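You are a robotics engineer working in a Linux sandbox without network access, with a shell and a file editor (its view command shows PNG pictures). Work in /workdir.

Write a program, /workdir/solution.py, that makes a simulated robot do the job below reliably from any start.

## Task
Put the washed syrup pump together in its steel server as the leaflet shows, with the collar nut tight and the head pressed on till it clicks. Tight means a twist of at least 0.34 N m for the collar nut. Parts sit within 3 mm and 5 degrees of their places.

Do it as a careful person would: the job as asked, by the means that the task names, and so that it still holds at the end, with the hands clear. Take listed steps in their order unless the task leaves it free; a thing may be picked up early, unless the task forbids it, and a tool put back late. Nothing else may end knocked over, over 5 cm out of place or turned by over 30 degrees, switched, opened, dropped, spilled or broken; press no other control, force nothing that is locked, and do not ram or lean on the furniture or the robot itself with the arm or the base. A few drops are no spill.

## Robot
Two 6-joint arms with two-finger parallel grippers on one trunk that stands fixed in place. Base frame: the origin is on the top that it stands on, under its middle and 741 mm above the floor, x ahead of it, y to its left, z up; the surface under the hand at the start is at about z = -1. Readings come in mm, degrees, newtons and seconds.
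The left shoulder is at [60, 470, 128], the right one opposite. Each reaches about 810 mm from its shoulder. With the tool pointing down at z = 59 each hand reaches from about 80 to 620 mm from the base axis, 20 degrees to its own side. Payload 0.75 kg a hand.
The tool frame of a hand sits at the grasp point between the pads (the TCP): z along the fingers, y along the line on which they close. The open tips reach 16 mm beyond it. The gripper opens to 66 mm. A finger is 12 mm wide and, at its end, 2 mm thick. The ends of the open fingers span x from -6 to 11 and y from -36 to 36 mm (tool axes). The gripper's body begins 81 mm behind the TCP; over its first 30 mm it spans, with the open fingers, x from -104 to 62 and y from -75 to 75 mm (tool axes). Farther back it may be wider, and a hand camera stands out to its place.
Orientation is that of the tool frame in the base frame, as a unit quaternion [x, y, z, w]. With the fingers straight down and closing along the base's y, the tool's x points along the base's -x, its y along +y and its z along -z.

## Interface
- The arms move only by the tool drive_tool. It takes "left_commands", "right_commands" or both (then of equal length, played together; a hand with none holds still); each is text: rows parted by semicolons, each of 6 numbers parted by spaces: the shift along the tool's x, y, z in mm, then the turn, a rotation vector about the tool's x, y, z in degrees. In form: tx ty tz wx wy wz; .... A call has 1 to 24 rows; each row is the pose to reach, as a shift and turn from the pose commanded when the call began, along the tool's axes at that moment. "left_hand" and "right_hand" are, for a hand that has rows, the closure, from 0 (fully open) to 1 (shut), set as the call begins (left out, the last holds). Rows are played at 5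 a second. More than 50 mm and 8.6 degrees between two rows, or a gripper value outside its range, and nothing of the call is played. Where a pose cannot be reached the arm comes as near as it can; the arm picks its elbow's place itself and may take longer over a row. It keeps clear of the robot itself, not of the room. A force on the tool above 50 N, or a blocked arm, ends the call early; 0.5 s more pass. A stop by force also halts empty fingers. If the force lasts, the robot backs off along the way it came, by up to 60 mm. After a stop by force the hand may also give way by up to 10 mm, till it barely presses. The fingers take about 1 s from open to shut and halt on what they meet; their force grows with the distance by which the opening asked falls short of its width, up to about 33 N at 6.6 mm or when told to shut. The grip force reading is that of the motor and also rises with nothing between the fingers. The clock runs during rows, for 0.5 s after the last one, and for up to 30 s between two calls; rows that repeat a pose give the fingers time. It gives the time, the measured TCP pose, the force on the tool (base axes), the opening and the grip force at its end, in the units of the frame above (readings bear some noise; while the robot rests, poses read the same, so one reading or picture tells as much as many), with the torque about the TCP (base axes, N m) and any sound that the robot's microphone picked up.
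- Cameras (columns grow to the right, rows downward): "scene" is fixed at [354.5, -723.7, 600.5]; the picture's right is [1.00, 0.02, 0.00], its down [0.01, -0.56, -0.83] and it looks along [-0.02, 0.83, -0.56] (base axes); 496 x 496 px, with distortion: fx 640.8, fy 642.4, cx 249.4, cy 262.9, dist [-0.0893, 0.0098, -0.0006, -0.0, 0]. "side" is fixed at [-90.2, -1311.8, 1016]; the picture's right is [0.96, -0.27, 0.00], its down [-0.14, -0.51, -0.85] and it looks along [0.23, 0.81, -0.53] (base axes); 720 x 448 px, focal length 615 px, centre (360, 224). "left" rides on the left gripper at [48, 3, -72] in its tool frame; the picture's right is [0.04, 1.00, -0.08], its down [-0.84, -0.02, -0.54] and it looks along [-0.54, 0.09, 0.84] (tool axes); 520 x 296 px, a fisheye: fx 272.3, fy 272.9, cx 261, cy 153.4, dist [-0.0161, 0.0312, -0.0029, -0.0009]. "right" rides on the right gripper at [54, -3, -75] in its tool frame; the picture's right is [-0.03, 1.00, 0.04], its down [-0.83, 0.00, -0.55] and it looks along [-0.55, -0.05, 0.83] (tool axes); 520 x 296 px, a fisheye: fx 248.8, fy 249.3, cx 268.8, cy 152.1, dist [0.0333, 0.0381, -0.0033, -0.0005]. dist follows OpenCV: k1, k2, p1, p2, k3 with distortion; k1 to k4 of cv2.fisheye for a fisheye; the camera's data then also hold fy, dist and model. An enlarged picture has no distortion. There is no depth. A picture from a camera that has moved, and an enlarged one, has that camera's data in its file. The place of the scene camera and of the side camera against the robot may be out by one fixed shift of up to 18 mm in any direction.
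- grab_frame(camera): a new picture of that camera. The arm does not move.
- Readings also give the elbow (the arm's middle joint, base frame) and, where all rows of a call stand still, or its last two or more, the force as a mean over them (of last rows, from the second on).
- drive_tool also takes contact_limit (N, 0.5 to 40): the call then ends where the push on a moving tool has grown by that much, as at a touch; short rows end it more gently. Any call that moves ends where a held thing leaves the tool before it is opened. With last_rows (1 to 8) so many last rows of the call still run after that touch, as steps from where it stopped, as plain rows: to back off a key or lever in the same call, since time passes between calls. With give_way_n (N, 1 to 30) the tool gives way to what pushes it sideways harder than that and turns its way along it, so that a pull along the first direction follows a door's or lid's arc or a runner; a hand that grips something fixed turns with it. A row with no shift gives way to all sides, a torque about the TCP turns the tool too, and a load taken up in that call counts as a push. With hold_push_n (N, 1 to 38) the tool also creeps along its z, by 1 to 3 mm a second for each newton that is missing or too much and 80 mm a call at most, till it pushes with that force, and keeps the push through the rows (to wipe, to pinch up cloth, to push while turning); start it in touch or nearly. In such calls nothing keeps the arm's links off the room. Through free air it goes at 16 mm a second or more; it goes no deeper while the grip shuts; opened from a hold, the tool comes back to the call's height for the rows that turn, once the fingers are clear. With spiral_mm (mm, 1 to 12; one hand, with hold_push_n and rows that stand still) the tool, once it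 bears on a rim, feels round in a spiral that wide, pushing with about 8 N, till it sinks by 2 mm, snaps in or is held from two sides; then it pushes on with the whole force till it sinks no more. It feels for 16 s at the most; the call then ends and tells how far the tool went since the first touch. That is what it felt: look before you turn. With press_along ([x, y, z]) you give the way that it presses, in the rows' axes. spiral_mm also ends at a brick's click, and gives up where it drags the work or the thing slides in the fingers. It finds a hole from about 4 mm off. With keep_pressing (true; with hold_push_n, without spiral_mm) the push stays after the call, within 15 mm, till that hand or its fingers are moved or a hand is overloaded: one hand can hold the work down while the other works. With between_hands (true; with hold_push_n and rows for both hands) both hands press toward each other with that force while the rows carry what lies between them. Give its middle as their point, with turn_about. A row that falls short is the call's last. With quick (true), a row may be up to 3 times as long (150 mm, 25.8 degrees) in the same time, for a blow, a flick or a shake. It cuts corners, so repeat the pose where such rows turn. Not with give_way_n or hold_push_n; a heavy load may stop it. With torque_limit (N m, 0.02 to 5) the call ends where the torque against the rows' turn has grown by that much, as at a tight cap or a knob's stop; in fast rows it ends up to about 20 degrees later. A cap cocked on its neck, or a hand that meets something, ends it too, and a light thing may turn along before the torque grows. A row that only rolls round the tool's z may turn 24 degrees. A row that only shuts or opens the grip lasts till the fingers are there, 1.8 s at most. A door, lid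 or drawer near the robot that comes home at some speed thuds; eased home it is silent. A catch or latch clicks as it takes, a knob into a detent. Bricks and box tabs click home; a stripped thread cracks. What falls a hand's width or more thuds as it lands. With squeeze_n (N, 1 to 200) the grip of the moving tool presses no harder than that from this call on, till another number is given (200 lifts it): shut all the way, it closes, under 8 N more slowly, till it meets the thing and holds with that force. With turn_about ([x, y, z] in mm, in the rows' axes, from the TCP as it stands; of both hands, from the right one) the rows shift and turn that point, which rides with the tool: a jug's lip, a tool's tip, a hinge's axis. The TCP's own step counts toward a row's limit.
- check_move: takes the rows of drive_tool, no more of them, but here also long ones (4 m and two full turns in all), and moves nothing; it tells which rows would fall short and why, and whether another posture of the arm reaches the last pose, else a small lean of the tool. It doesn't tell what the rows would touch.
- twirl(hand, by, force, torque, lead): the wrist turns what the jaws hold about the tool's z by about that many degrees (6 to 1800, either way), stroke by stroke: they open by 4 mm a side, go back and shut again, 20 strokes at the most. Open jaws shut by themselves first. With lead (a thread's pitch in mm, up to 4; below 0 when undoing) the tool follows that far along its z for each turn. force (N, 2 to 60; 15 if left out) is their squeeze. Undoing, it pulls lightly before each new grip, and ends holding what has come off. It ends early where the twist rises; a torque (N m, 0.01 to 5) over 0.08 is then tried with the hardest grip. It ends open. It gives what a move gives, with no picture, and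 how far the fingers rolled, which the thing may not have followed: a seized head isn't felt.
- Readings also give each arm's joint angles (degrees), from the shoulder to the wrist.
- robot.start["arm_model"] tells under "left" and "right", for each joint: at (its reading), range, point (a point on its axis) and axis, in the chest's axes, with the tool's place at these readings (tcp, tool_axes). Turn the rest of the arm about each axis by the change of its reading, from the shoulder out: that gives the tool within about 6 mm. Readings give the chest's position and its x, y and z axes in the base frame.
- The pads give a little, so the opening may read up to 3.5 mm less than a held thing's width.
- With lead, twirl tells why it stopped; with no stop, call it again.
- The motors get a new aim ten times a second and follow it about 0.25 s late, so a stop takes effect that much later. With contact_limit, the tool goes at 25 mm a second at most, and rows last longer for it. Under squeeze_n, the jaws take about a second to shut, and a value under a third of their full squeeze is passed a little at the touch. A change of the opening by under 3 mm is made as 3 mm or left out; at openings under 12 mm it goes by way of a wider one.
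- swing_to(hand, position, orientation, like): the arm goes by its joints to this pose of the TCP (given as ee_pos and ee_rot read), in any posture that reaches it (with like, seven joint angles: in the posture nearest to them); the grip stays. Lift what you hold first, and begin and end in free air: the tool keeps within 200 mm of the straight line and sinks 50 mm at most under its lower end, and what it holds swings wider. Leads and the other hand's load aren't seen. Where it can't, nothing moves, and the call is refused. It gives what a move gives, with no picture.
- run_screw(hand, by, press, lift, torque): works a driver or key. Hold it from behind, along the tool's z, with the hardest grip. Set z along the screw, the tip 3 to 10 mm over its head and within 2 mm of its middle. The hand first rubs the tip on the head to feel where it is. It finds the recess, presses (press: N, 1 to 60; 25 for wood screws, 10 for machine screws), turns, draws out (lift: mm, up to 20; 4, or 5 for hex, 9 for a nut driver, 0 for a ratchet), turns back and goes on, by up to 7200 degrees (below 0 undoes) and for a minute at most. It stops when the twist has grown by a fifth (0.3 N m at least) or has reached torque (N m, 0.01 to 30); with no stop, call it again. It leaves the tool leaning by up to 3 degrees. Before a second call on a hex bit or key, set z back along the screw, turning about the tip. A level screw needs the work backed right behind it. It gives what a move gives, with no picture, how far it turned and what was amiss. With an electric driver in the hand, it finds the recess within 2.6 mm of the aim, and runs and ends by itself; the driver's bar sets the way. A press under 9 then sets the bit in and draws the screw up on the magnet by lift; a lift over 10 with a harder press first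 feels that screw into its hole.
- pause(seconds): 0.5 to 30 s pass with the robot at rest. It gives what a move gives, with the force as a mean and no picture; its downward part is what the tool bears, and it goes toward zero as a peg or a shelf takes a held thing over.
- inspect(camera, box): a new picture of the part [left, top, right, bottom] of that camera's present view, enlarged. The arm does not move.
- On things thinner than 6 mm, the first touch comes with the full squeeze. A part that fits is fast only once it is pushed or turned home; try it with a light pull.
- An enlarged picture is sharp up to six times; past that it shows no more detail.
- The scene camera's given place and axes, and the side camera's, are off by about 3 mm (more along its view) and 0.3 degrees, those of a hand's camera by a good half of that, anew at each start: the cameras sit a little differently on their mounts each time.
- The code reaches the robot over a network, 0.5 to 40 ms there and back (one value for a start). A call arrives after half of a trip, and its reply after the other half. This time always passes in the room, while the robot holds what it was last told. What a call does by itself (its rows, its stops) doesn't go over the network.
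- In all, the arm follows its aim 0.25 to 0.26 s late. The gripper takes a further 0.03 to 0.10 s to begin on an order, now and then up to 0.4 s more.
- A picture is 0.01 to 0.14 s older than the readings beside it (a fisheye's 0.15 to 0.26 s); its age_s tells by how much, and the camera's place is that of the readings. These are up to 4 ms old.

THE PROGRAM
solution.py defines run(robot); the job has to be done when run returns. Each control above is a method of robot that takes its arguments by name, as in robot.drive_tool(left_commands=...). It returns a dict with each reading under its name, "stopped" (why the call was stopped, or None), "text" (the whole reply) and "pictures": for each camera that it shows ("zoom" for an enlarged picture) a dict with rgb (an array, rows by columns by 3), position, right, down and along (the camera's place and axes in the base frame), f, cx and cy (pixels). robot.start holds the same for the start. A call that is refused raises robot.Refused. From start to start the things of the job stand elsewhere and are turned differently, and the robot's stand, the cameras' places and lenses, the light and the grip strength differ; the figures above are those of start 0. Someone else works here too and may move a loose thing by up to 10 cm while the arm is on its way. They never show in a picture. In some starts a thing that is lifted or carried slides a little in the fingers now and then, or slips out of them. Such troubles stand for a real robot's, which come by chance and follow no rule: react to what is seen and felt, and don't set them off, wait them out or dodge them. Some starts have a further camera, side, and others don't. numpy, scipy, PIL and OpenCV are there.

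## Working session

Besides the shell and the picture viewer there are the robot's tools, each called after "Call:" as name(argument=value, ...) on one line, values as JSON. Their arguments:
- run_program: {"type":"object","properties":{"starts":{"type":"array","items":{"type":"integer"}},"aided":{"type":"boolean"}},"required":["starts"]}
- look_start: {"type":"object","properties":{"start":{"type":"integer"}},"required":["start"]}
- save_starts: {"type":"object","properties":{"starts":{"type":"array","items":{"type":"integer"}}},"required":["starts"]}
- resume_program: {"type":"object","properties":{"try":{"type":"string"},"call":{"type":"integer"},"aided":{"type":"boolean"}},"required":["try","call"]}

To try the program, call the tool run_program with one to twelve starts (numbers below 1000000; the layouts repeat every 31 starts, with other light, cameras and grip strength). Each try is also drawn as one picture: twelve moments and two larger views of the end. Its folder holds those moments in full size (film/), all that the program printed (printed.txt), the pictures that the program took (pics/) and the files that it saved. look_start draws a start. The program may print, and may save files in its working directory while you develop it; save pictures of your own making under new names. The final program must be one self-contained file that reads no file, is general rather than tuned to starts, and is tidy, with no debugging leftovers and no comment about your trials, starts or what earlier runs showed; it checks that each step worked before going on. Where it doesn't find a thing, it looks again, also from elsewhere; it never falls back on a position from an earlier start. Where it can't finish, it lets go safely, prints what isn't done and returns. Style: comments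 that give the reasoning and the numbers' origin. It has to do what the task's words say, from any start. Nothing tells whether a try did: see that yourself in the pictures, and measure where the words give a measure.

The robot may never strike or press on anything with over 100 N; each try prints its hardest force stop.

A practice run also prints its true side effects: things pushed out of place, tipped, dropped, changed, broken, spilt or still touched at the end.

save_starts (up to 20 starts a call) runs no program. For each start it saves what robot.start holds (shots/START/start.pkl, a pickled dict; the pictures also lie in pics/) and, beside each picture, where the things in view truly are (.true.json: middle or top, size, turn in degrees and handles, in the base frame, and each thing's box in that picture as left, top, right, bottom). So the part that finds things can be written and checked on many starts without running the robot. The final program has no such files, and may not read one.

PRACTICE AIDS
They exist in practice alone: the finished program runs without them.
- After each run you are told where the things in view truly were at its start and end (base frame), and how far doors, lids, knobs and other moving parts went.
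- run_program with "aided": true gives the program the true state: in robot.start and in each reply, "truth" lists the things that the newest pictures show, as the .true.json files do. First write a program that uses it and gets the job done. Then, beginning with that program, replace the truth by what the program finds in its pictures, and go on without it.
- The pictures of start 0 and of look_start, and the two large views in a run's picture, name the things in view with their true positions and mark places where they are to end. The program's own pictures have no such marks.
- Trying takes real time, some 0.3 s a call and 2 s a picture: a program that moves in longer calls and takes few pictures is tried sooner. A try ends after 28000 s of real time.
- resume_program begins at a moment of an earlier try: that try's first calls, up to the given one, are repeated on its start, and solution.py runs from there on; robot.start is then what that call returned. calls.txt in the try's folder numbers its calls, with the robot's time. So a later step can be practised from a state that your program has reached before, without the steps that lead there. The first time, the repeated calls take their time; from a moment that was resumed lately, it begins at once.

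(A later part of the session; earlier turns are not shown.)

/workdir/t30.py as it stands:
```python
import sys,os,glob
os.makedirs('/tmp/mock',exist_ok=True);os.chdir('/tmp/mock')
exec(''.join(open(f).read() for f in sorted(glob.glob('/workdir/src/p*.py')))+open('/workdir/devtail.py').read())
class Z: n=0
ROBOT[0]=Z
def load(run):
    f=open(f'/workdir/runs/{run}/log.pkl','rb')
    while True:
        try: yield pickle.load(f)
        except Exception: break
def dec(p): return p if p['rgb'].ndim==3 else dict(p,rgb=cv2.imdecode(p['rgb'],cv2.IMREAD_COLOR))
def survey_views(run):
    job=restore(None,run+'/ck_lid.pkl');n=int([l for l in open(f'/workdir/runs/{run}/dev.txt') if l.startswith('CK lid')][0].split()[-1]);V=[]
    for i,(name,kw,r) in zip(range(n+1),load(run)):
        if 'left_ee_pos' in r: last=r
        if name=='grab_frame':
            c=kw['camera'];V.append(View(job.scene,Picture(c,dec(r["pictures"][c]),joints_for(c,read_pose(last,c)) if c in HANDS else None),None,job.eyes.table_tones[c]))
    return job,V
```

Call:
run_program(starts=[410,411,412,413,414,415,416,417,431])

```text
start 410: the program ran to its end; ended at 1393 s after 1009 calls; force stops 0; side effects: none; picture: runs/073_start410/film.png
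truly, at the start (base frame, mm): syrup server middle [455.0, -28.0, 40.0], turned 98.0 degrees; server lid middle [509.0, 223.0, 6.0], turned 3.0 degrees; pump cylinder middle [242.0, 12.0, 41.0], turned 86.0 degrees; valve ball middle [150.0, -122.0, -3.0], turned -43.0 degrees; pump spring middle [361.0, 166.0, 13.0], turned 149.0 degrees; pump plunger middle [319.0, -352.0, 42.0], turned 157.0 degrees; portion ring middle [468.0, -343.0, -2.0], turned 4.0 degrees; valve ball middle [430.0, -160.0, -3.0], turned -134.0 degrees; collar nut middle [307.0, -79.0, 2.0], turned -79.0 degrees; pump head middle [342.0, -182.0, 6.0], turned 161.0 degrees; letter tile middle [309.0, 216.0, -2.0], turned -87.0 degrees; ball rest middle [221.0, -77.0, -5.0], turned -112.0 degrees; leaflet middle [646.0, -133.0, 133.0], turned -88.0 degrees; letter tile middle [170.0, 264.0, -2.0], turned -130.0 degrees; scrap tray middle [262.0, -469.0, 2.0], turned -116.0 degrees; letter tile middle [377.0, 336.0, -2.0], turned 4.0 degrees
truly, at the end (base frame, mm): syrup server middle [435.0, 4.0, 40.0], turned 68.0 degrees; server lid middle [435.0, 3.0, 96.0], turned -112.0 degrees; pump cylinder middle [435.0, 3.0, 70.0], turned 33.0 degrees; pump spring middle [434.0, 3.0, 53.0], turned 105.0 degrees; pump plunger middle [435.0, 3.0, 126.0], turned 151.0 degrees; portion ring middle [435.0, 3.0, 131.0], turned 64.0 degrees; collar nut middle [435.0, 3.0, 113.0], turned -5.0 degrees; pump head middle [444.0, 26.0, 178.0], turned 158.0 degrees; letter board middle [344.0, 641.0, 0.0], turned -97.0 degrees; scrap tray middle [262.0, -469.0, 2.0], turned -116.0 degrees; leaflet middle [529.0, -618.0, 133.0], turned -92.0 degrees; letter tile middle [272.0, 411.0, -2.0], turned -120.0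 degrees; letter tile middle [352.0, 406.0, -2.0], turned -71.0 degrees; letter tile middle [265.0, 339.0, -2.0], turned -108.0 degrees; letter tile middle [179.0, 340.0, -2.0], turned -18.0 degrees; letter tile middle [377.0, 336.0, -2.0], turned 4.0 degrees
Trying again: the right hand met something.
Trying again: the server is not where it was.
Trying again: the server is not where it was.
Trying again: the server is not where it was.
The nut is tight: the twist reads 0.58 N m.
The head has clicked on, and the pump is together.

start 411: the program ran to its end; ended at 1311 s after 927 calls; force stops 0; side effects: none; picture: runs/073_start411/film.png
truly, at the start (base frame, mm): syrup server middle [377.0, -50.0, 42.0], turned -91.0 degrees; server lid middle [237.0, 138.0, 10.0], turned -176.0 degrees; pump cylinder middle [438.0, -226.0, 43.0], turned -163.0 degrees; valve ball middle [189.0, -69.0, 1.0], turned -82.0 degrees; pump spring middle [395.0, 242.0, 16.0], turned 56.0 degrees; pump plunger middle [430.0, 154.0, 44.0], turned -102.0 degrees; portion ring middle [464.0, -28.0, 2.0], turned 40.0 degrees; valve ball middle [92.0, -66.0, 1.0], turned 68.0 degrees; collar nut middle [365.0, -234.0, 6.0], turned -129.0 degrees; pump head middle [107.0, 6.0, 9.0], turned -99.0 degrees; ball rest middle [258.0, -62.0, -1.0], turned -62.0 degrees; scrap tray middle [215.0, -372.0, 7.0], turned -117.0 degrees; letter tile middle [269.0, 293.0, 2.0], turned -93.0 degrees; leaflet middle [661.0, -49.0, 119.0], turned -101.0 degrees; letter tile middle [290.0, 355.0, 2.0], turned -80.0 degrees; letter tile middle [412.0, 372.0, 2.0], turned 0.0 degrees
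truly, at the end (base frame, mm): syrup server middle [370.0, -111.0, 42.0], turned -89.0 degrees; server lid middle [370.0, -112.0, 96.0], turned -180.0 degrees; pump cylinder middle [370.0, -111.0, 71.0], turned -87.0 degrees; valve ball middle [370.0, -111.0, 34.0], turned -104.0 degrees; pump spring middle [369.0, -110.0, 55.0], turned 1.0 degrees; pump plunger middle [370.0, -111.0, 124.0], turned -139.0 degrees; portion ring middle [370.0, -111.0, 129.0], turned 74.0 degrees; valve ball middle [370.0, -111.0, 165.0], turned 34.0 degrees; collar nut middle [370.0, -112.0, 112.0], turned 36.0 degrees; pump head middle [370.0, -134.0, 174.0], turned 0.0 degrees; letter tile middle [210.0, 552.0, 2.0], turned -35.0 degrees; letter tile middle [342.0, 496.0, 2.0], turned -44.0 degrees; leaflet middle [496.0, -517.0, 119.0], turned -55.0 degrees; letter tile middle [316.0, 423.0, 2.0], turned -91.0 degrees; letter tile middle [433.0, 491.0, 2.0], turned -60.0 degrees; scrap tray middle [215.0, -372.0, 7.0], turned -117.0 degrees
Trying again: the nut is not where it was.
The nut is tight: the twist reads 0.56 N m.
The head has clicked on, and the pump is together.

start 412: the program ran to its end; ended at 1064 s after 794 calls; force stops 0; side effects: none; picture: runs/073_start412/film.png
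truly, at the start (base frame, mm): syrup server middle [404.0, -166.0, 41.0], turned 116.0 degrees; server lid middle [348.0, 72.0, 8.0], turned 87.0 degrees; pump cylinder middle [388.0, -61.0, 42.0], turned 29.0 degrees; valve ball middle [494.0, 17.0, 0.0], turned 125.0 degrees; pump spring middle [296.0, -32.0, 15.0], turned -83.0 degrees; pump plunger middle [475.0, 164.0, 43.0], turned 90.0 degrees; portion ring middle [155.0, -242.0, 1.0], turned -99.0 degrees; valve ball middle [164.0, 121.0, 0.0], turned 164.0 degrees; collar nut middle [109.0, -46.0, 5.0], turned 113.0 degrees; pump head middle [286.0, -286.0, 8.0], turned -104.0 degrees; ball rest middle [235.0, -33.0, -2.0], turned -76.0 degrees; scrap tray middle [216.0, -396.0, 4.0], turned -84.0 degrees; letter tile middle [348.0, 238.0, 1.0], turned -137.0 degrees; letter tile middle [248.0, 249.0, 1.0], turned -65.0 degrees; leaflet middle [634.0, -161.0, 117.0], turned -93.0 degrees; letter tile middle [394.0, 329.0, 1.0], turned -27.0 degrees
truly, at the end (base frame, mm): syrup server middle [408.0, -161.0, 41.0], turned 113.0 degrees; server lid middle [408.0, -160.0, 95.0], turned 113.0 degrees; pump cylinder middle [408.0, -160.0, 70.0], turned -31.0 degrees; valve ball middle [407.0, -160.0, 164.0], turned 133.0 degrees; pump spring middle [408.0, -160.0, 54.0], turned -94.0 degrees; pump plunger middle [407.0, -160.0, 124.0], turned 43.0 degrees; portion ring middle [408.0, -160.0, 128.0], turned -124.0 degrees; collar nut middle [408.0, -161.0, 111.0], turned 98.0 degrees; pump head middle [386.0, -169.0, 174.0], turned -67.0 degrees; letter board middle [395.0, 645.0, 2.0], turned -94.0 degrees; leaflet middle [516.0, -579.0, 117.0], turned -108.0 degrees; letter tile middle [213.0, 445.0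, 1.0], turned -41.0 degrees; letter tile middle [393.0, 442.0, 1.0], turned -102.0 degrees; letter tile middle [322.0, 395.0, 1.0], turned -77.0 degrees; scrap tray middle [216.0, -396.0, 4.0], turned -84.0 degrees; letter tile middle [218.0, 362.0, 1.0], turned 17.0 degrees
Trying again: the nut is not where it was.
The nut is tight: the twist reads 0.53 N m.
The head has clicked on, and the pump is together.

start 413: the program ran to its end; ended at 1041 s after 771 calls; force stops 0; side effects: none; picture: runs/073_start413/film.png
truly, at the start (base frame, mm): syrup server middle [389.0, -122.0, 48.0], turned 111.0 degrees; server lid middle [299.0, 75.0, 14.0], turned 7.0 degrees; pump cylinder middle [463.0, -6.0, 49.0], turned -97.0 degrees; valve ball middle [504.0, -53.0, 6.0], turned -90.0 degrees; pump spring middle [518.0, 106.0, 21.0], turned -102.0 degrees; pump plunger middle [235.0, -181.0, 50.0], turned 107.0 degrees; portion ring middle [454.0, -345.0, 6.0], turned -2.0 degrees; valve ball middle [494.0, 71.0, 6.0], turned -45.0 degrees; collar nut middle [423.0, -241.0, 11.0], turned -9.0 degrees; pump head middle [249.0, -286.0, 14.0], turned -12.0 degrees; ball rest middle [268.0, -87.0, 3.0], turned -83.0 degrees; scrap tray middle [298.0, -407.0, 10.0], turned -143.0 degrees; letter tile middle [348.0, 227.0, 6.0], turned -52.0 degrees; letter tile middle [278.0, 259.0, 6.0], turned -108.0 degrees; leaflet middle [666.0, 22.0, 125.0], turned -85.0 degrees; leaflet middle [539.0, -573.0, 125.0], turned -80.0 degrees
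truly, at the end (base frame, mm): syrup server middle [390.0, -122.0, 48.0], turned 111.0 degrees; server lid middle [390.0, -122.0, 104.0], turned 21.0 degrees; pump cylinder middle [390.0, -122.0, 78.0], turned -102.0 degrees; valve ball middle [391.0, -121.0, 176.0], turned -148.0 degrees; pump spring middle [391.0, -121.0, 61.0], turned -132.0 degrees; pump plunger middle [390.0, -122.0, 134.0], turned 92.0 degrees; portion ring middle [390.0, -121.0, 139.0], turned 119.0 degrees; valve ball middle [390.0, -122.0, 40.0], turned -41.0 degrees; collar nut middle [390.0, -122.0, 121.0], turned 136.0 degrees; pump head middle [368.0, -130.0, 186.0], turned -69.0 degrees; letter board middle [292.0, 645.0, 8.0], turned -73.0 degrees; leaflet middle [539.0, -573.0, 125.0], turned -80.0 degrees; scrap tray middle [298.0, -407.0, 10.0], turned -143.0 degrees; letter tile middle [344.0, 418.0, 6.0], turned -62.0 degrees; letter tile middle [181.0, 406.0, 6.0], turned -77.0 degrees; letter tile middle [428.0, 447.0, 6.0], turned -112.0 degrees
The nut is tight: the twist reads 0.57 N m.
The head has clicked on, and the pump is together.

start 414: the program ran to its end; ended at 1213 s after 902 calls; force stops 0; side effects: none; picture: runs/073_start414/film.png
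truly, at the start (base frame, mm): syrup server middle [412.0, -96.0, 40.0], turned 109.0 degrees; server lid middle [447.0, 228.0, 7.0], turned -130.0 degrees; pump cylinder middle [241.0, 163.0, 41.0], turned -5.0 degrees; valve ball middle [487.0, -256.0, -2.0], turned 138.0 degrees; pump spring middle [411.0, 17.0, 13.0], turned -85.0 degrees; pump plunger middle [521.0, -51.0, 42.0], turned 18.0 degrees; portion ring middle [499.0, -171.0, -2.0], turned 171.0 degrees; valve ball middle [444.0, -212.0, -2.0], turned -156.0 degrees; collar nut middle [388.0, -217.0, 3.0], turned 180.0 degrees; pump head middle [228.0, -196.0, 6.0], turned 139.0 degrees; scrap tray middle [296.0, -395.0, 2.0], turned -57.0 degrees; ball rest middle [281.0, -44.0, -5.0], turned -82.0 degrees; letter tile middle [289.0, 291.0, -1.0], turned -103.0 degrees; letter tile middle [217.0, 293.0, -1.0], turned -76.0 degrees; letter tile middle [376.0, 340.0, -1.0], turned 23.0 degrees; letter tile middle [290.0, 375.0, -1.0], turned -97.0 degrees
truly, at the end (base frame, mm): syrup server middle [412.0, -96.0, 40.0], turned 109.0 degrees; server lid middle [412.0, -96.0, 96.0], turned 109.0 degrees; pump cylinder middle [413.0, -96.0, 70.0], turned -32.0 degrees; valve ball middle [412.0, -96.0, 168.0], turned 119.0 degrees; pump spring middle [413.0, -95.0, 54.0], turned -78.0 degrees; pump plunger middle [412.0, -96.0, 126.0], turned 6.0 degrees; portion ring middle [413.0, -95.0, 131.0], turned 123.0 degrees; valve ball middle [413.0, -96.0, 32.0], turned 92.0 degrees; collar nut middle [412.0, -96.0, 113.0], turned -118.0 degrees; pump head middle [435.0, -88.0, 178.0], turned 110.0 degrees; letter board middle [323.0, 665.0, 0.0], turned -85.0 degrees; letter tile middle [326.0, 440.0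, -1.0], turned -32.0 degrees; letter tile middle [198.0, 452.0, -1.0], turned -80.0 degrees; letter tile middle [403.0, 484.0, -1.0], turned -79.0 degrees; scrap tray middle [296.0, -395.0, 2.0], turned -57.0 degrees; leaflet middle [564.0, -550.0, 123.0], turned -88.0 degrees
Trying again: the lid is not where it was.
The nut is tight: the twist reads 0.52 N m.
The head has clicked on, and the pump is together.

start 415: the program ran to its end; ended at 996 s after 739 calls; force stops 0; side effects: none; picture: runs/073_start415/film.png
truly, at the start (base frame, mm): syrup server middle [388.0, -160.0, 49.0], turned -4.0 degrees; server lid middle [421.0, 48.0, 15.0], turned -175.0 degrees; pump cylinder middle [523.0, -95.0, 50.0], turned 153.0 degrees; valve ball middle [447.0, -50.0, 6.0], turned 109.0 degrees; pump spring middle [293.0, 60.0, 21.0], turned -145.0 degrees; pump plunger middle [462.0, -469.0, 51.0], turned -23.0 degrees; portion ring middle [427.0, -334.0, 7.0], turned -178.0 degrees; valve ball middle [239.0, 80.0, 6.0], turned 177.0 degrees; collar nut middle [355.0, -281.0, 11.0], turned -108.0 degrees; pump head middle [253.0, -262.0, 15.0], turned -135.0 degrees; letter tile middle [326.0, 381.0, 7.0], turned -103.0 degrees; letter tile middle [482.0, 387.0, 7.0], turned -33.0 degrees; letter board middle [341.0, 589.0, 8.0], turned -101.0 degrees; ball rest middle [279.0, -163.0, 4.0], turned -85.0 degrees; letter tile middle [403.0, 283.0, 7.0], turned 17.0 degrees; letter tile middle [511.0, 319.0, 7.0], turned -91.0 degrees
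truly, at the end (base frame, mm): syrup server middle [388.0, -160.0, 49.0], turned -4.0 degrees; server lid middle [388.0, -159.0, 105.0], turned 176.0 degrees; pump cylinder middle [389.0, -159.0, 79.0], turned 153.0 degrees; pump spring middle [388.0, -158.0, 62.0], turned -175.0 degrees; pump plunger middle [389.0, -159.0, 135.0], turned 19.0 degrees; portion ring middle [388.0, -159.0, 139.0], turned -153.0 degrees; collar nut middle [388.0, -159.0, 121.0], turned 131.0 degrees; pump head middle [365.0, -157.0, 187.0], turned -94.0 degrees; letter board middle [341.0, 589.0, 8.0], turned -101.0 degrees; scrap tray middle [335.0, -530.0, 11.0], turned -94.0 degrees; letter tile middle [326.0, 381.0, 7.0], turned -103.0 degrees; letter tile middle [175.0, 381.0, 7.0], turned -107.0 degrees; letter tile middle [482.0, 387.0, 7.0], turned -33.0 degrees; leaflet middle [643.0, -629.0, 139.0], turned -83.0 degrees; letter tile middle [403.0, 283.0, 7.0], turned 17.0 degrees; letter tile middle [194.0, 267.0, 7.0], turned 53.0 degrees
The nut is tight: the twist reads 0.54 N m.
The head has clicked on, and the pump is together.

start 416: the program ran to its end; ended at 1241 s after 917 calls; force stops 0; side effects: none; picture: runs/073_start416/film.png
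truly, at the start (base frame, mm): syrup server middle [441.0, -12.0, 41.0], turned 146.0 degrees; server lid middle [385.0, 259.0, 7.0], turned -75.0 degrees; pump cylinder middle [446.0, 159.0, 42.0], turned -161.0 degrees; valve ball middle [323.0, -10.0, -1.0], turned -49.0 degrees; pump spring middle [502.0, 256.0, 14.0], turned 173.0 degrees; pump plunger middle [306.0, -43.0, 43.0], turned -41.0 degrees; portion ring middle [447.0, -202.0, -1.0], turned -106.0 degrees; valve ball middle [190.0, 39.0, -1.0], turned -28.0 degrees; collar nut middle [389.0, -188.0, 4.0], turned 149.0 degrees; pump head middle [304.0, -191.0, 7.0], turned -7.0 degrees; ball rest middle [269.0, 30.0, -3.0], turned -86.0 degrees; letter tile middle [222.0, 365.0, 0.0], turned -105.0 degrees; letter tile middle [318.0, 394.0, 0.0], turned -76.0 degrees; scrap tray middle [223.0, -352.0, 4.0], turned -64.0 degrees; leaflet middle [687.0, 132.0, 130.0], turned -82.0 degrees; letter tile middle [378.0, 451.0, 0.0], turned 8.0 degrees
truly, at the end (base frame, mm): syrup server middle [437.0, -14.0, 41.0], turned 142.0 degrees; server lid middle [437.0, -15.0, 96.0], turned -38.0 degrees; pump cylinder middle [437.0, -14.0, 70.0], turned -178.0 degrees; pump spring middle [436.0, -16.0, 54.0], turned 132.0 degrees; pump plunger middle [436.0, -15.0, 125.0], turned -54.0 degrees; portion ring middle [437.0, -15.0, 130.0], turned -20.0 degrees; collar nut middle [437.0, -15.0, 112.0], turned 101.0 degrees; pump head middle [422.0, -34.0, 176.0], turned -37.0 degrees; letter tile middle [250.0, 539.0, 0.0], turned -118.0 degrees; letter tile middle [189.0, 498.0, 0.0], turned 24.0 degrees; letter tile middle [378.0, 451.0, 0.0], turned 8.0 degrees; letter tile middle [318.0, 394.0, 0.0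], turned -76.0 degrees; letter tile middle [222.0, 365.0, 0.0], turned -105.0 degrees; letter tile middle [495.0, 594.0, 0.0], turned -94.0 degrees; letter board middle [345.0, 789.0, 1.0], turned -78.0 degrees; scrap tray middle [223.0, -352.0, 4.0], turned -64.0 degrees
The nut is tight: the twist reads 0.53 N m.
The head has clicked on, and the pump is together.

start 417: the program ran to its end; ended at 1128 s after 847 calls; force stops 0; side effects: none; picture: runs/073_start417/film.png
truly, at the start (base frame, mm): 
truly, at the end (base frame, mm): syrup server middle [412.0, 59.0, 44.0], turned 81.0 degrees; server lid middle [412.0, 59.0, 98.0], turned -9.0 degrees; pump cylinder middle [412.0, 59.0, 73.0], turned 120.0 degrees; valve ball middle [412.0, 59.0, 168.0], turned 75.0 degrees; pump spring middle [413.0, 58.0, 57.0], turned 120.0 degrees; pump plunger middle [412.0, 59.0, 127.0], turned 144.0 degrees; portion ring middle [412.0, 59.0, 131.0], turned -173.0 degrees; valve ball middle [412.0, 59.0, 36.0], turned -144.0 degrees; collar nut middle [412.0, 59.0, 114.0], turned -124.0 degrees; pump head middle [415.0, 82.0, 177.0], turned 171.0 degrees; letter tile middle [266.0, 567.0, 4.0], turned -107.0 degrees; letter tile middle [279.0, 498.0, 4.0], turned -1.0 degrees; letter tile middle [347.0, 528.0, 4.0], turned -55.0 degrees; letter tile middle [225.0, 439.0, 4.0], turned -47.0 degrees; letter tile middle [442.0, 576.0, 4.0], turned -90.0 degrees; letter tile middle [330.0, 405.0, 4.0], turned -101.0 degrees
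Trying again: the nut is not where it was.
The nut is tight: the twist reads 0.53 N m.
The head has clicked on, and the pump is together.

start 431: the program ran to its end; ended at 1091 s after 807 calls; force stops 0; side effects: none; picture: runs/073_start431/film.png
truly, at the start (base frame, mm): syrup server middle [379.0, -85.0, 45.0], turned 6.0 degrees; server lid middle [322.0, 79.0, 11.0], turned -91.0 degrees; pump cylinder middle [277.0, -329.0, 46.0], turned -17.0 degrees; valve ball middle [189.0, 15.0, 2.0], turned -10.0 degrees; pump spring middle [419.0, 45.0, 17.0], turned -38.0 degrees; pump plunger middle [188.0, 85.0, 47.0], turned 180.0 degrees; portion ring middle [470.0, -33.0, 3.0], turned 46.0 degrees; valve ball middle [208.0, -156.0, 2.0], turned -163.0 degrees; collar nut middle [142.0, -41.0, 7.0], turned -32.0 degrees; pump head middle [473.0, -254.0, 10.0], turned 147.0 degrees; ball rest middle [275.0, -110.0, 0.0], turned -91.0 degrees; letter tile middle [358.0, 244.0, 3.0], turned -44.0 degrees; scrap tray middle [315.0, -458.0, 7.0], turned -31.0 degrees; letter tile middle [238.0, 284.0, 3.0], turned -86.0 degrees; leaflet middle [635.0, 11.0, 133.0], turned -89.0 degrees; letter tile middle [191.0, 340.0, 3.0], turned 28.0 degrees
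truly, at the end (base frame, mm): syrup server middle [386.0, -146.0, 45.0], turned 2.0 degrees; server lid middle [385.0, -147.0, 101.0], turned -88.0 degrees; pump cylinder middle [384.0, -147.0, 75.0], turned -8.0 degrees; pump spring middle [385.0, -147.0, 58.0], turned -54.0 degrees; pump plunger middle [384.0, -147.0, 131.0], turned 144.0 degrees; portion ring middle [385.0, -147.0, 136.0], turned 59.0 degrees; collar nut middle [385.0, -147.0, 118.0], turned 42.0 degrees; pump head middle [409.0, -146.0, 183.0], turned 92.0 degrees; scrap tray middle [315.0, -458.0, 7.0], turned -31.0 degrees; letter board middle [330.0, 671.0, 4.0], turned -79.0 degrees; letter tile middle [255.0, 420.0, 3.0], turned -51.0 degrees; letter tile middle [399.0, 454.0, 3.0], turned -105.0 degrees; leaflet middle [547.0, -554.0, 133.0], turned -80.0 degrees; letter tile middle [307.0, 379.0, 3.0], turned -47.0 degrees; letter tile middle [382.0, 349.0, 3.0], turned -3.0 degrees; letter tile middle [191.0, 340.0, 3.0], turned 28.0 degrees
The nut is tight: the twist reads 0.54 N m.
Trying again: the ring is not where it was.
The head has clicked on, and the pump is together.
```

View /workdir/runs/073_start410/film.png

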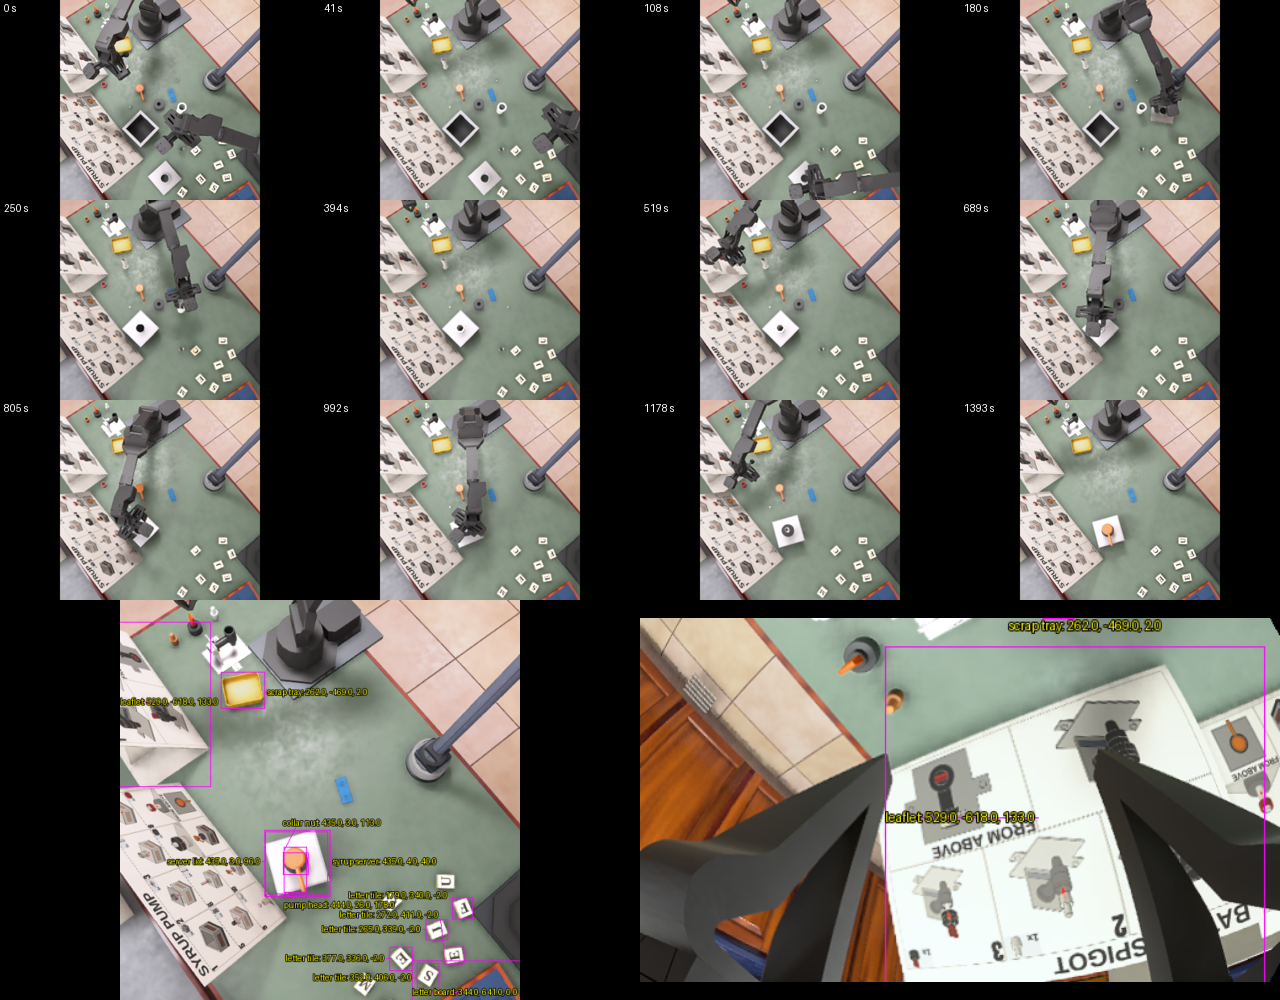

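```bash
cd /workdir && cat mont.py pk.py; ls runs/073_start410/pics | grep png | wc -l; python3 - <<'EOF'
import json,glob,os
import numpy as np
for p in sorted(glob.glob('/workdir/runs/073_start410/pics/*.json')):
    if 'true' in p: continue
    d=json.load(open(p));print(os.path.basename(p)[:-5].replace('_zoom','z'),*np.round(d['position']).astype(int),end=' | ')
EOF
```

```text
import sys
from PIL import Image, ImageDraw
def mont(files,cols,out='/workdir/m.png',size=None,label=False):
    ims=[Image.open(f).convert('RGB') if isinstance(f,str) else Image.fromarray(f) for f in files]
    if size: ims=[m.resize((size,int(m.height*size/m.width)),Image.LANCZOS) for m in ims]
    w=max(m.width for m in ims);h=max(m.height for m in ims)
    W=Image.new('RGB',(w*cols,h*((len(ims)+cols-1)//cols)))
    d=ImageDraw.Draw(W)
    for i,m in enumerate(ims):
        W.paste(m,((i%cols)*w,(i//cols)*h))
        if label: d.text(((i%cols)*w+3,(i//cols)*h+3),label[i] if isinstance(label,list) else files[i][-40:],fill=(255,255,0))
    W.save(out)
if __name__=='__main__':
    mont(sys.argv[3:],int(sys.argv[1]),size=int(sys.argv[2]) or None,label=True)
# pk.py cols size run:call,call ...
exec(open('/workdir/t30.py').read())
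from mont import mont
ims=[];lab=[]
for a in sys.argv[3:]:
    run,ns=a.split(':');ns=[int(n) for n in ns.split(',')]
    for i,(n,kw,r) in enumerate(load(run)):
        if i in ns:
            p=r['pictures'];ims.append(dec(p.get('zoom') or list(p.values())[0])['rgb']);lab.append(f'{run} {i}')
        if i>max(ns): break
mont(ims,int(sys.argv[1]),size=int(sys.argv[2]),label=lab)
226
000_left 295 91 311 | 000_right 328 -255 309 | 000_scene 452 90 1015 | 000_side -584 -1351 518 | 009_scene 452 90 1015 | 010z 452 90 1015 | 011z 452 90 1015 | 012z 452 90 1015 | 013z 452 90 1015 | 014z 452 90 1015 | 015z 452 90 1015 | 016z 452 90 1015 | 017z 452 90 1015 | 023_left 180 386 412 | 024z 180 386 412 | 028_left 339 429 417 | 031_left 364 317 386 | 032z 364 317 386 | 036_left 330 211 400 | 037z 330 211 400 | 041_left 156 203 412 | 048_right 177 -388 413 | 049z 177 -388 413 | 053_right 347 -440 414 | 057_right 370 -327 378 | 060_right 329 -216 393 | 064_right 156 -192 401 | 072_left 444 267 193 | 074z 446 265 122 | 076z 452 262 100 | 086z 457 258 105 | 091_left 142 154 100 | 092z 142 154 100 | 1002z 434 11 298 | 1006_right 309 -312 173 | 1008z 310 -298 104 | 1010z 312 -289 83 | 1020z 317 -282 88 | 1024z 409 -57 267 | 1025_right 409 -57 267 | 1026z 409 -57 267 | 1029z 416 -66 250 | 1035z 417 -68 248 | 1040z 416 -68 238 | 1049z 415 -68 231 | 1050_right 415 -68 231 | 1056_right 415 -74 282 | 1057z 415 -74 282 | 105z 141 153 125 | 1061z 346 -79 254 | 114_right 107 -10 169 | 116z 114 0 102 | 118z 117 9 81 | 128z 123 19 88 | 133z 414 -137 176 | 134_right 414 -137 176 | 135z 414 -137 176 | 139_right 388 -62 166 | 149_right 388 -62 160 | 155_right 387 -63 152 | 165_right 387 -63 201 | 166z 387 -63 201 | 170_right 207 -90 203 | 172z 211 -77 176 | 175z 212 -67 156 | 186z 216 -58 167 | 189z 346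 -86 279 | 190_right 346 -86 279 | 191z 346 -86 279 | 195z 406 -86 264 | 199z 405 -86 261 | 205z 405 -85 253 | 244_right 406 -82 209 | 245z 406 -82 209 | 250_right 133 -206 183 | 251z 133 -206 183 | 253z 136 -197 104 | 255z 137 -191 85 | 266_right 138 -184 122 | 267z 138 -184 122 | 271_right 110 -164 197 | 272z 110 -164 197 | 274z 112 -164 115 | 276z 113 -164 95 | 283z 116 -162 100 | 287z 169 25 223 | 288_right 169 25 223 | 289z 169 25 223 | 293_right 165 5 271 | 294z 165 5 271 | 298_right 187 -28 98 | 299z 187 -28 98 | 310z 186 -25 113 | 318_left 117 113 167 | 320z 131 105 79 | 322z 138 94 65 | 332z 149 91 73 | 336z 548 160 201 | 337_left 548 160 201 | 338z 548 160 201 | 342_left 532 167 249 | 343_scene 452 90 1015 | 344z 452 90 1015 | 345z 452 90 1015 | 346z 452 90 1015 | 347z 452 90 1015 | 349_left 505 181 307 | 352_scene 452 90 1015 | 353z 452 90 1015 | 354z 452 90 1015 | 355z 452 90 1015 | 359_right 179 -389 406 | 360z 179 -389 406 | 361z 179 -389 406 | 362z 179 -389 406 | 369_left 147 86 72 | 370z 147 86 72 | 381z 149 82 84 | 389_right 173 -84 170 | 391z 175 -70 89 | 393z 180 -63 71 | 400z 182 -50 77 | 403z 378 -406 194 | 404_right 378 -406 194 | 405z 378 -406 194 | 410_right 380 -407 242 | 411_scene 452 90 1015 | 412z 452 90 1015 | 413z 452 90 1015 | 414z 452 90 1015 | 415z 452 90 1015 | 417_right 381 -407 304 | 420_scene 452 90 1015 | 421z 452 90 1015 | 422z 452 90 1015 | 423z 452 90 1015 | 424z 452 90 1015 | 428_left 182 388 411 | 431_left 344 430 415 | 434_left 369 312 383 | 435z 369 312 383 | 436z 369 312 383 | 442z 417 -76 200 | 443_right 417 -76 200 | 444z 417 -76 200 | 447z 406 -84 184 | 448z 406 -84 184 | 458z 455 -19 233 | 466_left 270 226 176 | 468z 282 219 118 | 470z 291 217 99 | 476z 298 211 108 | 480z 374 15 228 | 481_left 374 15 228 | 482z 374 15 228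 | 486z 414 36 209 | 490z 414 36 210 | 492z 416 38 200 | 509z 460 -29 234 | 517_right 226 -404 195 | 518z 226 -404 195 | 520z 236 -395 169 | 522z 243 -391 148 | 528z 254 -390 159 | 531z 415 -142 276 | 532_right 415 -142 276 | 533z 415 -142 276 | 537z 408 -83 261 | 538z 408 -83 261 | 551z 408 -83 251 | 580z 408 -81 213 | 585_right 408 -81 270 | 586z 408 -81 270 | 590_right 285 -172 177 | 591z 285 -172 177 | 593z 285 -160 105 | 595z 289 -153 85 | 605z 291 -145 87 | 609z 438 -116 267 | 610_right 438 -116 267 | 611z 438 -116 267 | 614z 411 -76 255 | 617z 410 -78 230 | 619z 411 -77 229 | 622z 412 -77 220 | 649z 482 -91 174 | 670z 480 -94 169 | 691z 479 -90 178 | 706z 476 -86 178 | 722z 475 -88 174 | 742z 475 -82 174 | 765z 470 -83 175 | 783z 449 -83 173 | 799z 448 -76 169 | 821z 446 -73 177 | 837z 412 -62 171 | 845_left 219 141 212 | 850_left 396 285 181 | 852_left 406 187 125 | 880_right 382 -54 266 | 884z 346 -80 246 | 885z 346 -80 246 | 889z 374 -355 136 | 895_right 369 -334 177 | 897z 379 -334 97 | 899z 383 -332 77 | 909z 393 -337 82 | 913z 374 -43 260 | 914_right 374 -43 260 | 915z 374 -43 260 | 918z 393 -53 236 | 927z 396 -52 246 | 936z 396 -52 244 | 946z 394 -54 245 | 956z 393 -53 234 | 966_right 386 -60 271 | 967z 386 -60 271 | 971_right 371 -252 171 | 973z 378 -239 92 | 975z 383 -231 72 | 983z 386 -224 78 | 987z 396 -49 255 | 988_right 396 -49 255 | 989z 396 -49 255 | 992z 389 -56 241 | 994z 389 -56 237 | 
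```

```bash
cd /workdir/runs/073_start410/pics && python3 /workdir/mont.py 4 380 255_zoom.png 266_right.png 276_zoom.png 283_zoom.png 288_right.png 289_zoom.png 337_left.png 338_zoom.png 404_right.png 405_zoom.png 443_right.png 458_zoom.png; sed -n 250,290p ../calls.txt | tr '\n' '|'
```

```text
250 354.1 s inspect|251 356.2 s drive_tool|252 358.6 s drive_tool|253 359.9 s drive_tool|254 359.9 s inspect|255 360.0 s grab_frame|256 360.2 s inspect|257 361.4 s drive_tool|258 362.7 s drive_tool|259 364.4 s drive_tool|260 364.4 s grab_frame|261 364.9 s inspect|262 371.5 s drive_tool|263 372.8 s drive_tool|264 372.8 s grab_frame|265 372.9 s inspect|266 374.5 s drive_tool|267 375.4 s drive_tool|268 376.4 s drive_tool|269 377.3 s drive_tool|270 378.2 s drive_tool|271 379.1 s drive_tool|272 380.1 s drive_tool|273 381.8 s drive_tool|274 383.3 s drive_tool|275 384.9 s drive_tool|276 384.9 s inspect|277 394.3 s drive_tool|278 395.4 s drive_tool|279 396.8 s drive_tool|280 398.7 s drive_tool|281 403.8 s drive_tool|282 405.1 s drive_tool|283 405.1 s grab_frame|284 407.2 s drive_tool|285 407.2 s inspect|286 408.6 s drive_tool|287 408.6 s inspect|288 410.3 s drive_tool|289 411.6 s drive_tool|290 412.9 s drive_tool|
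```

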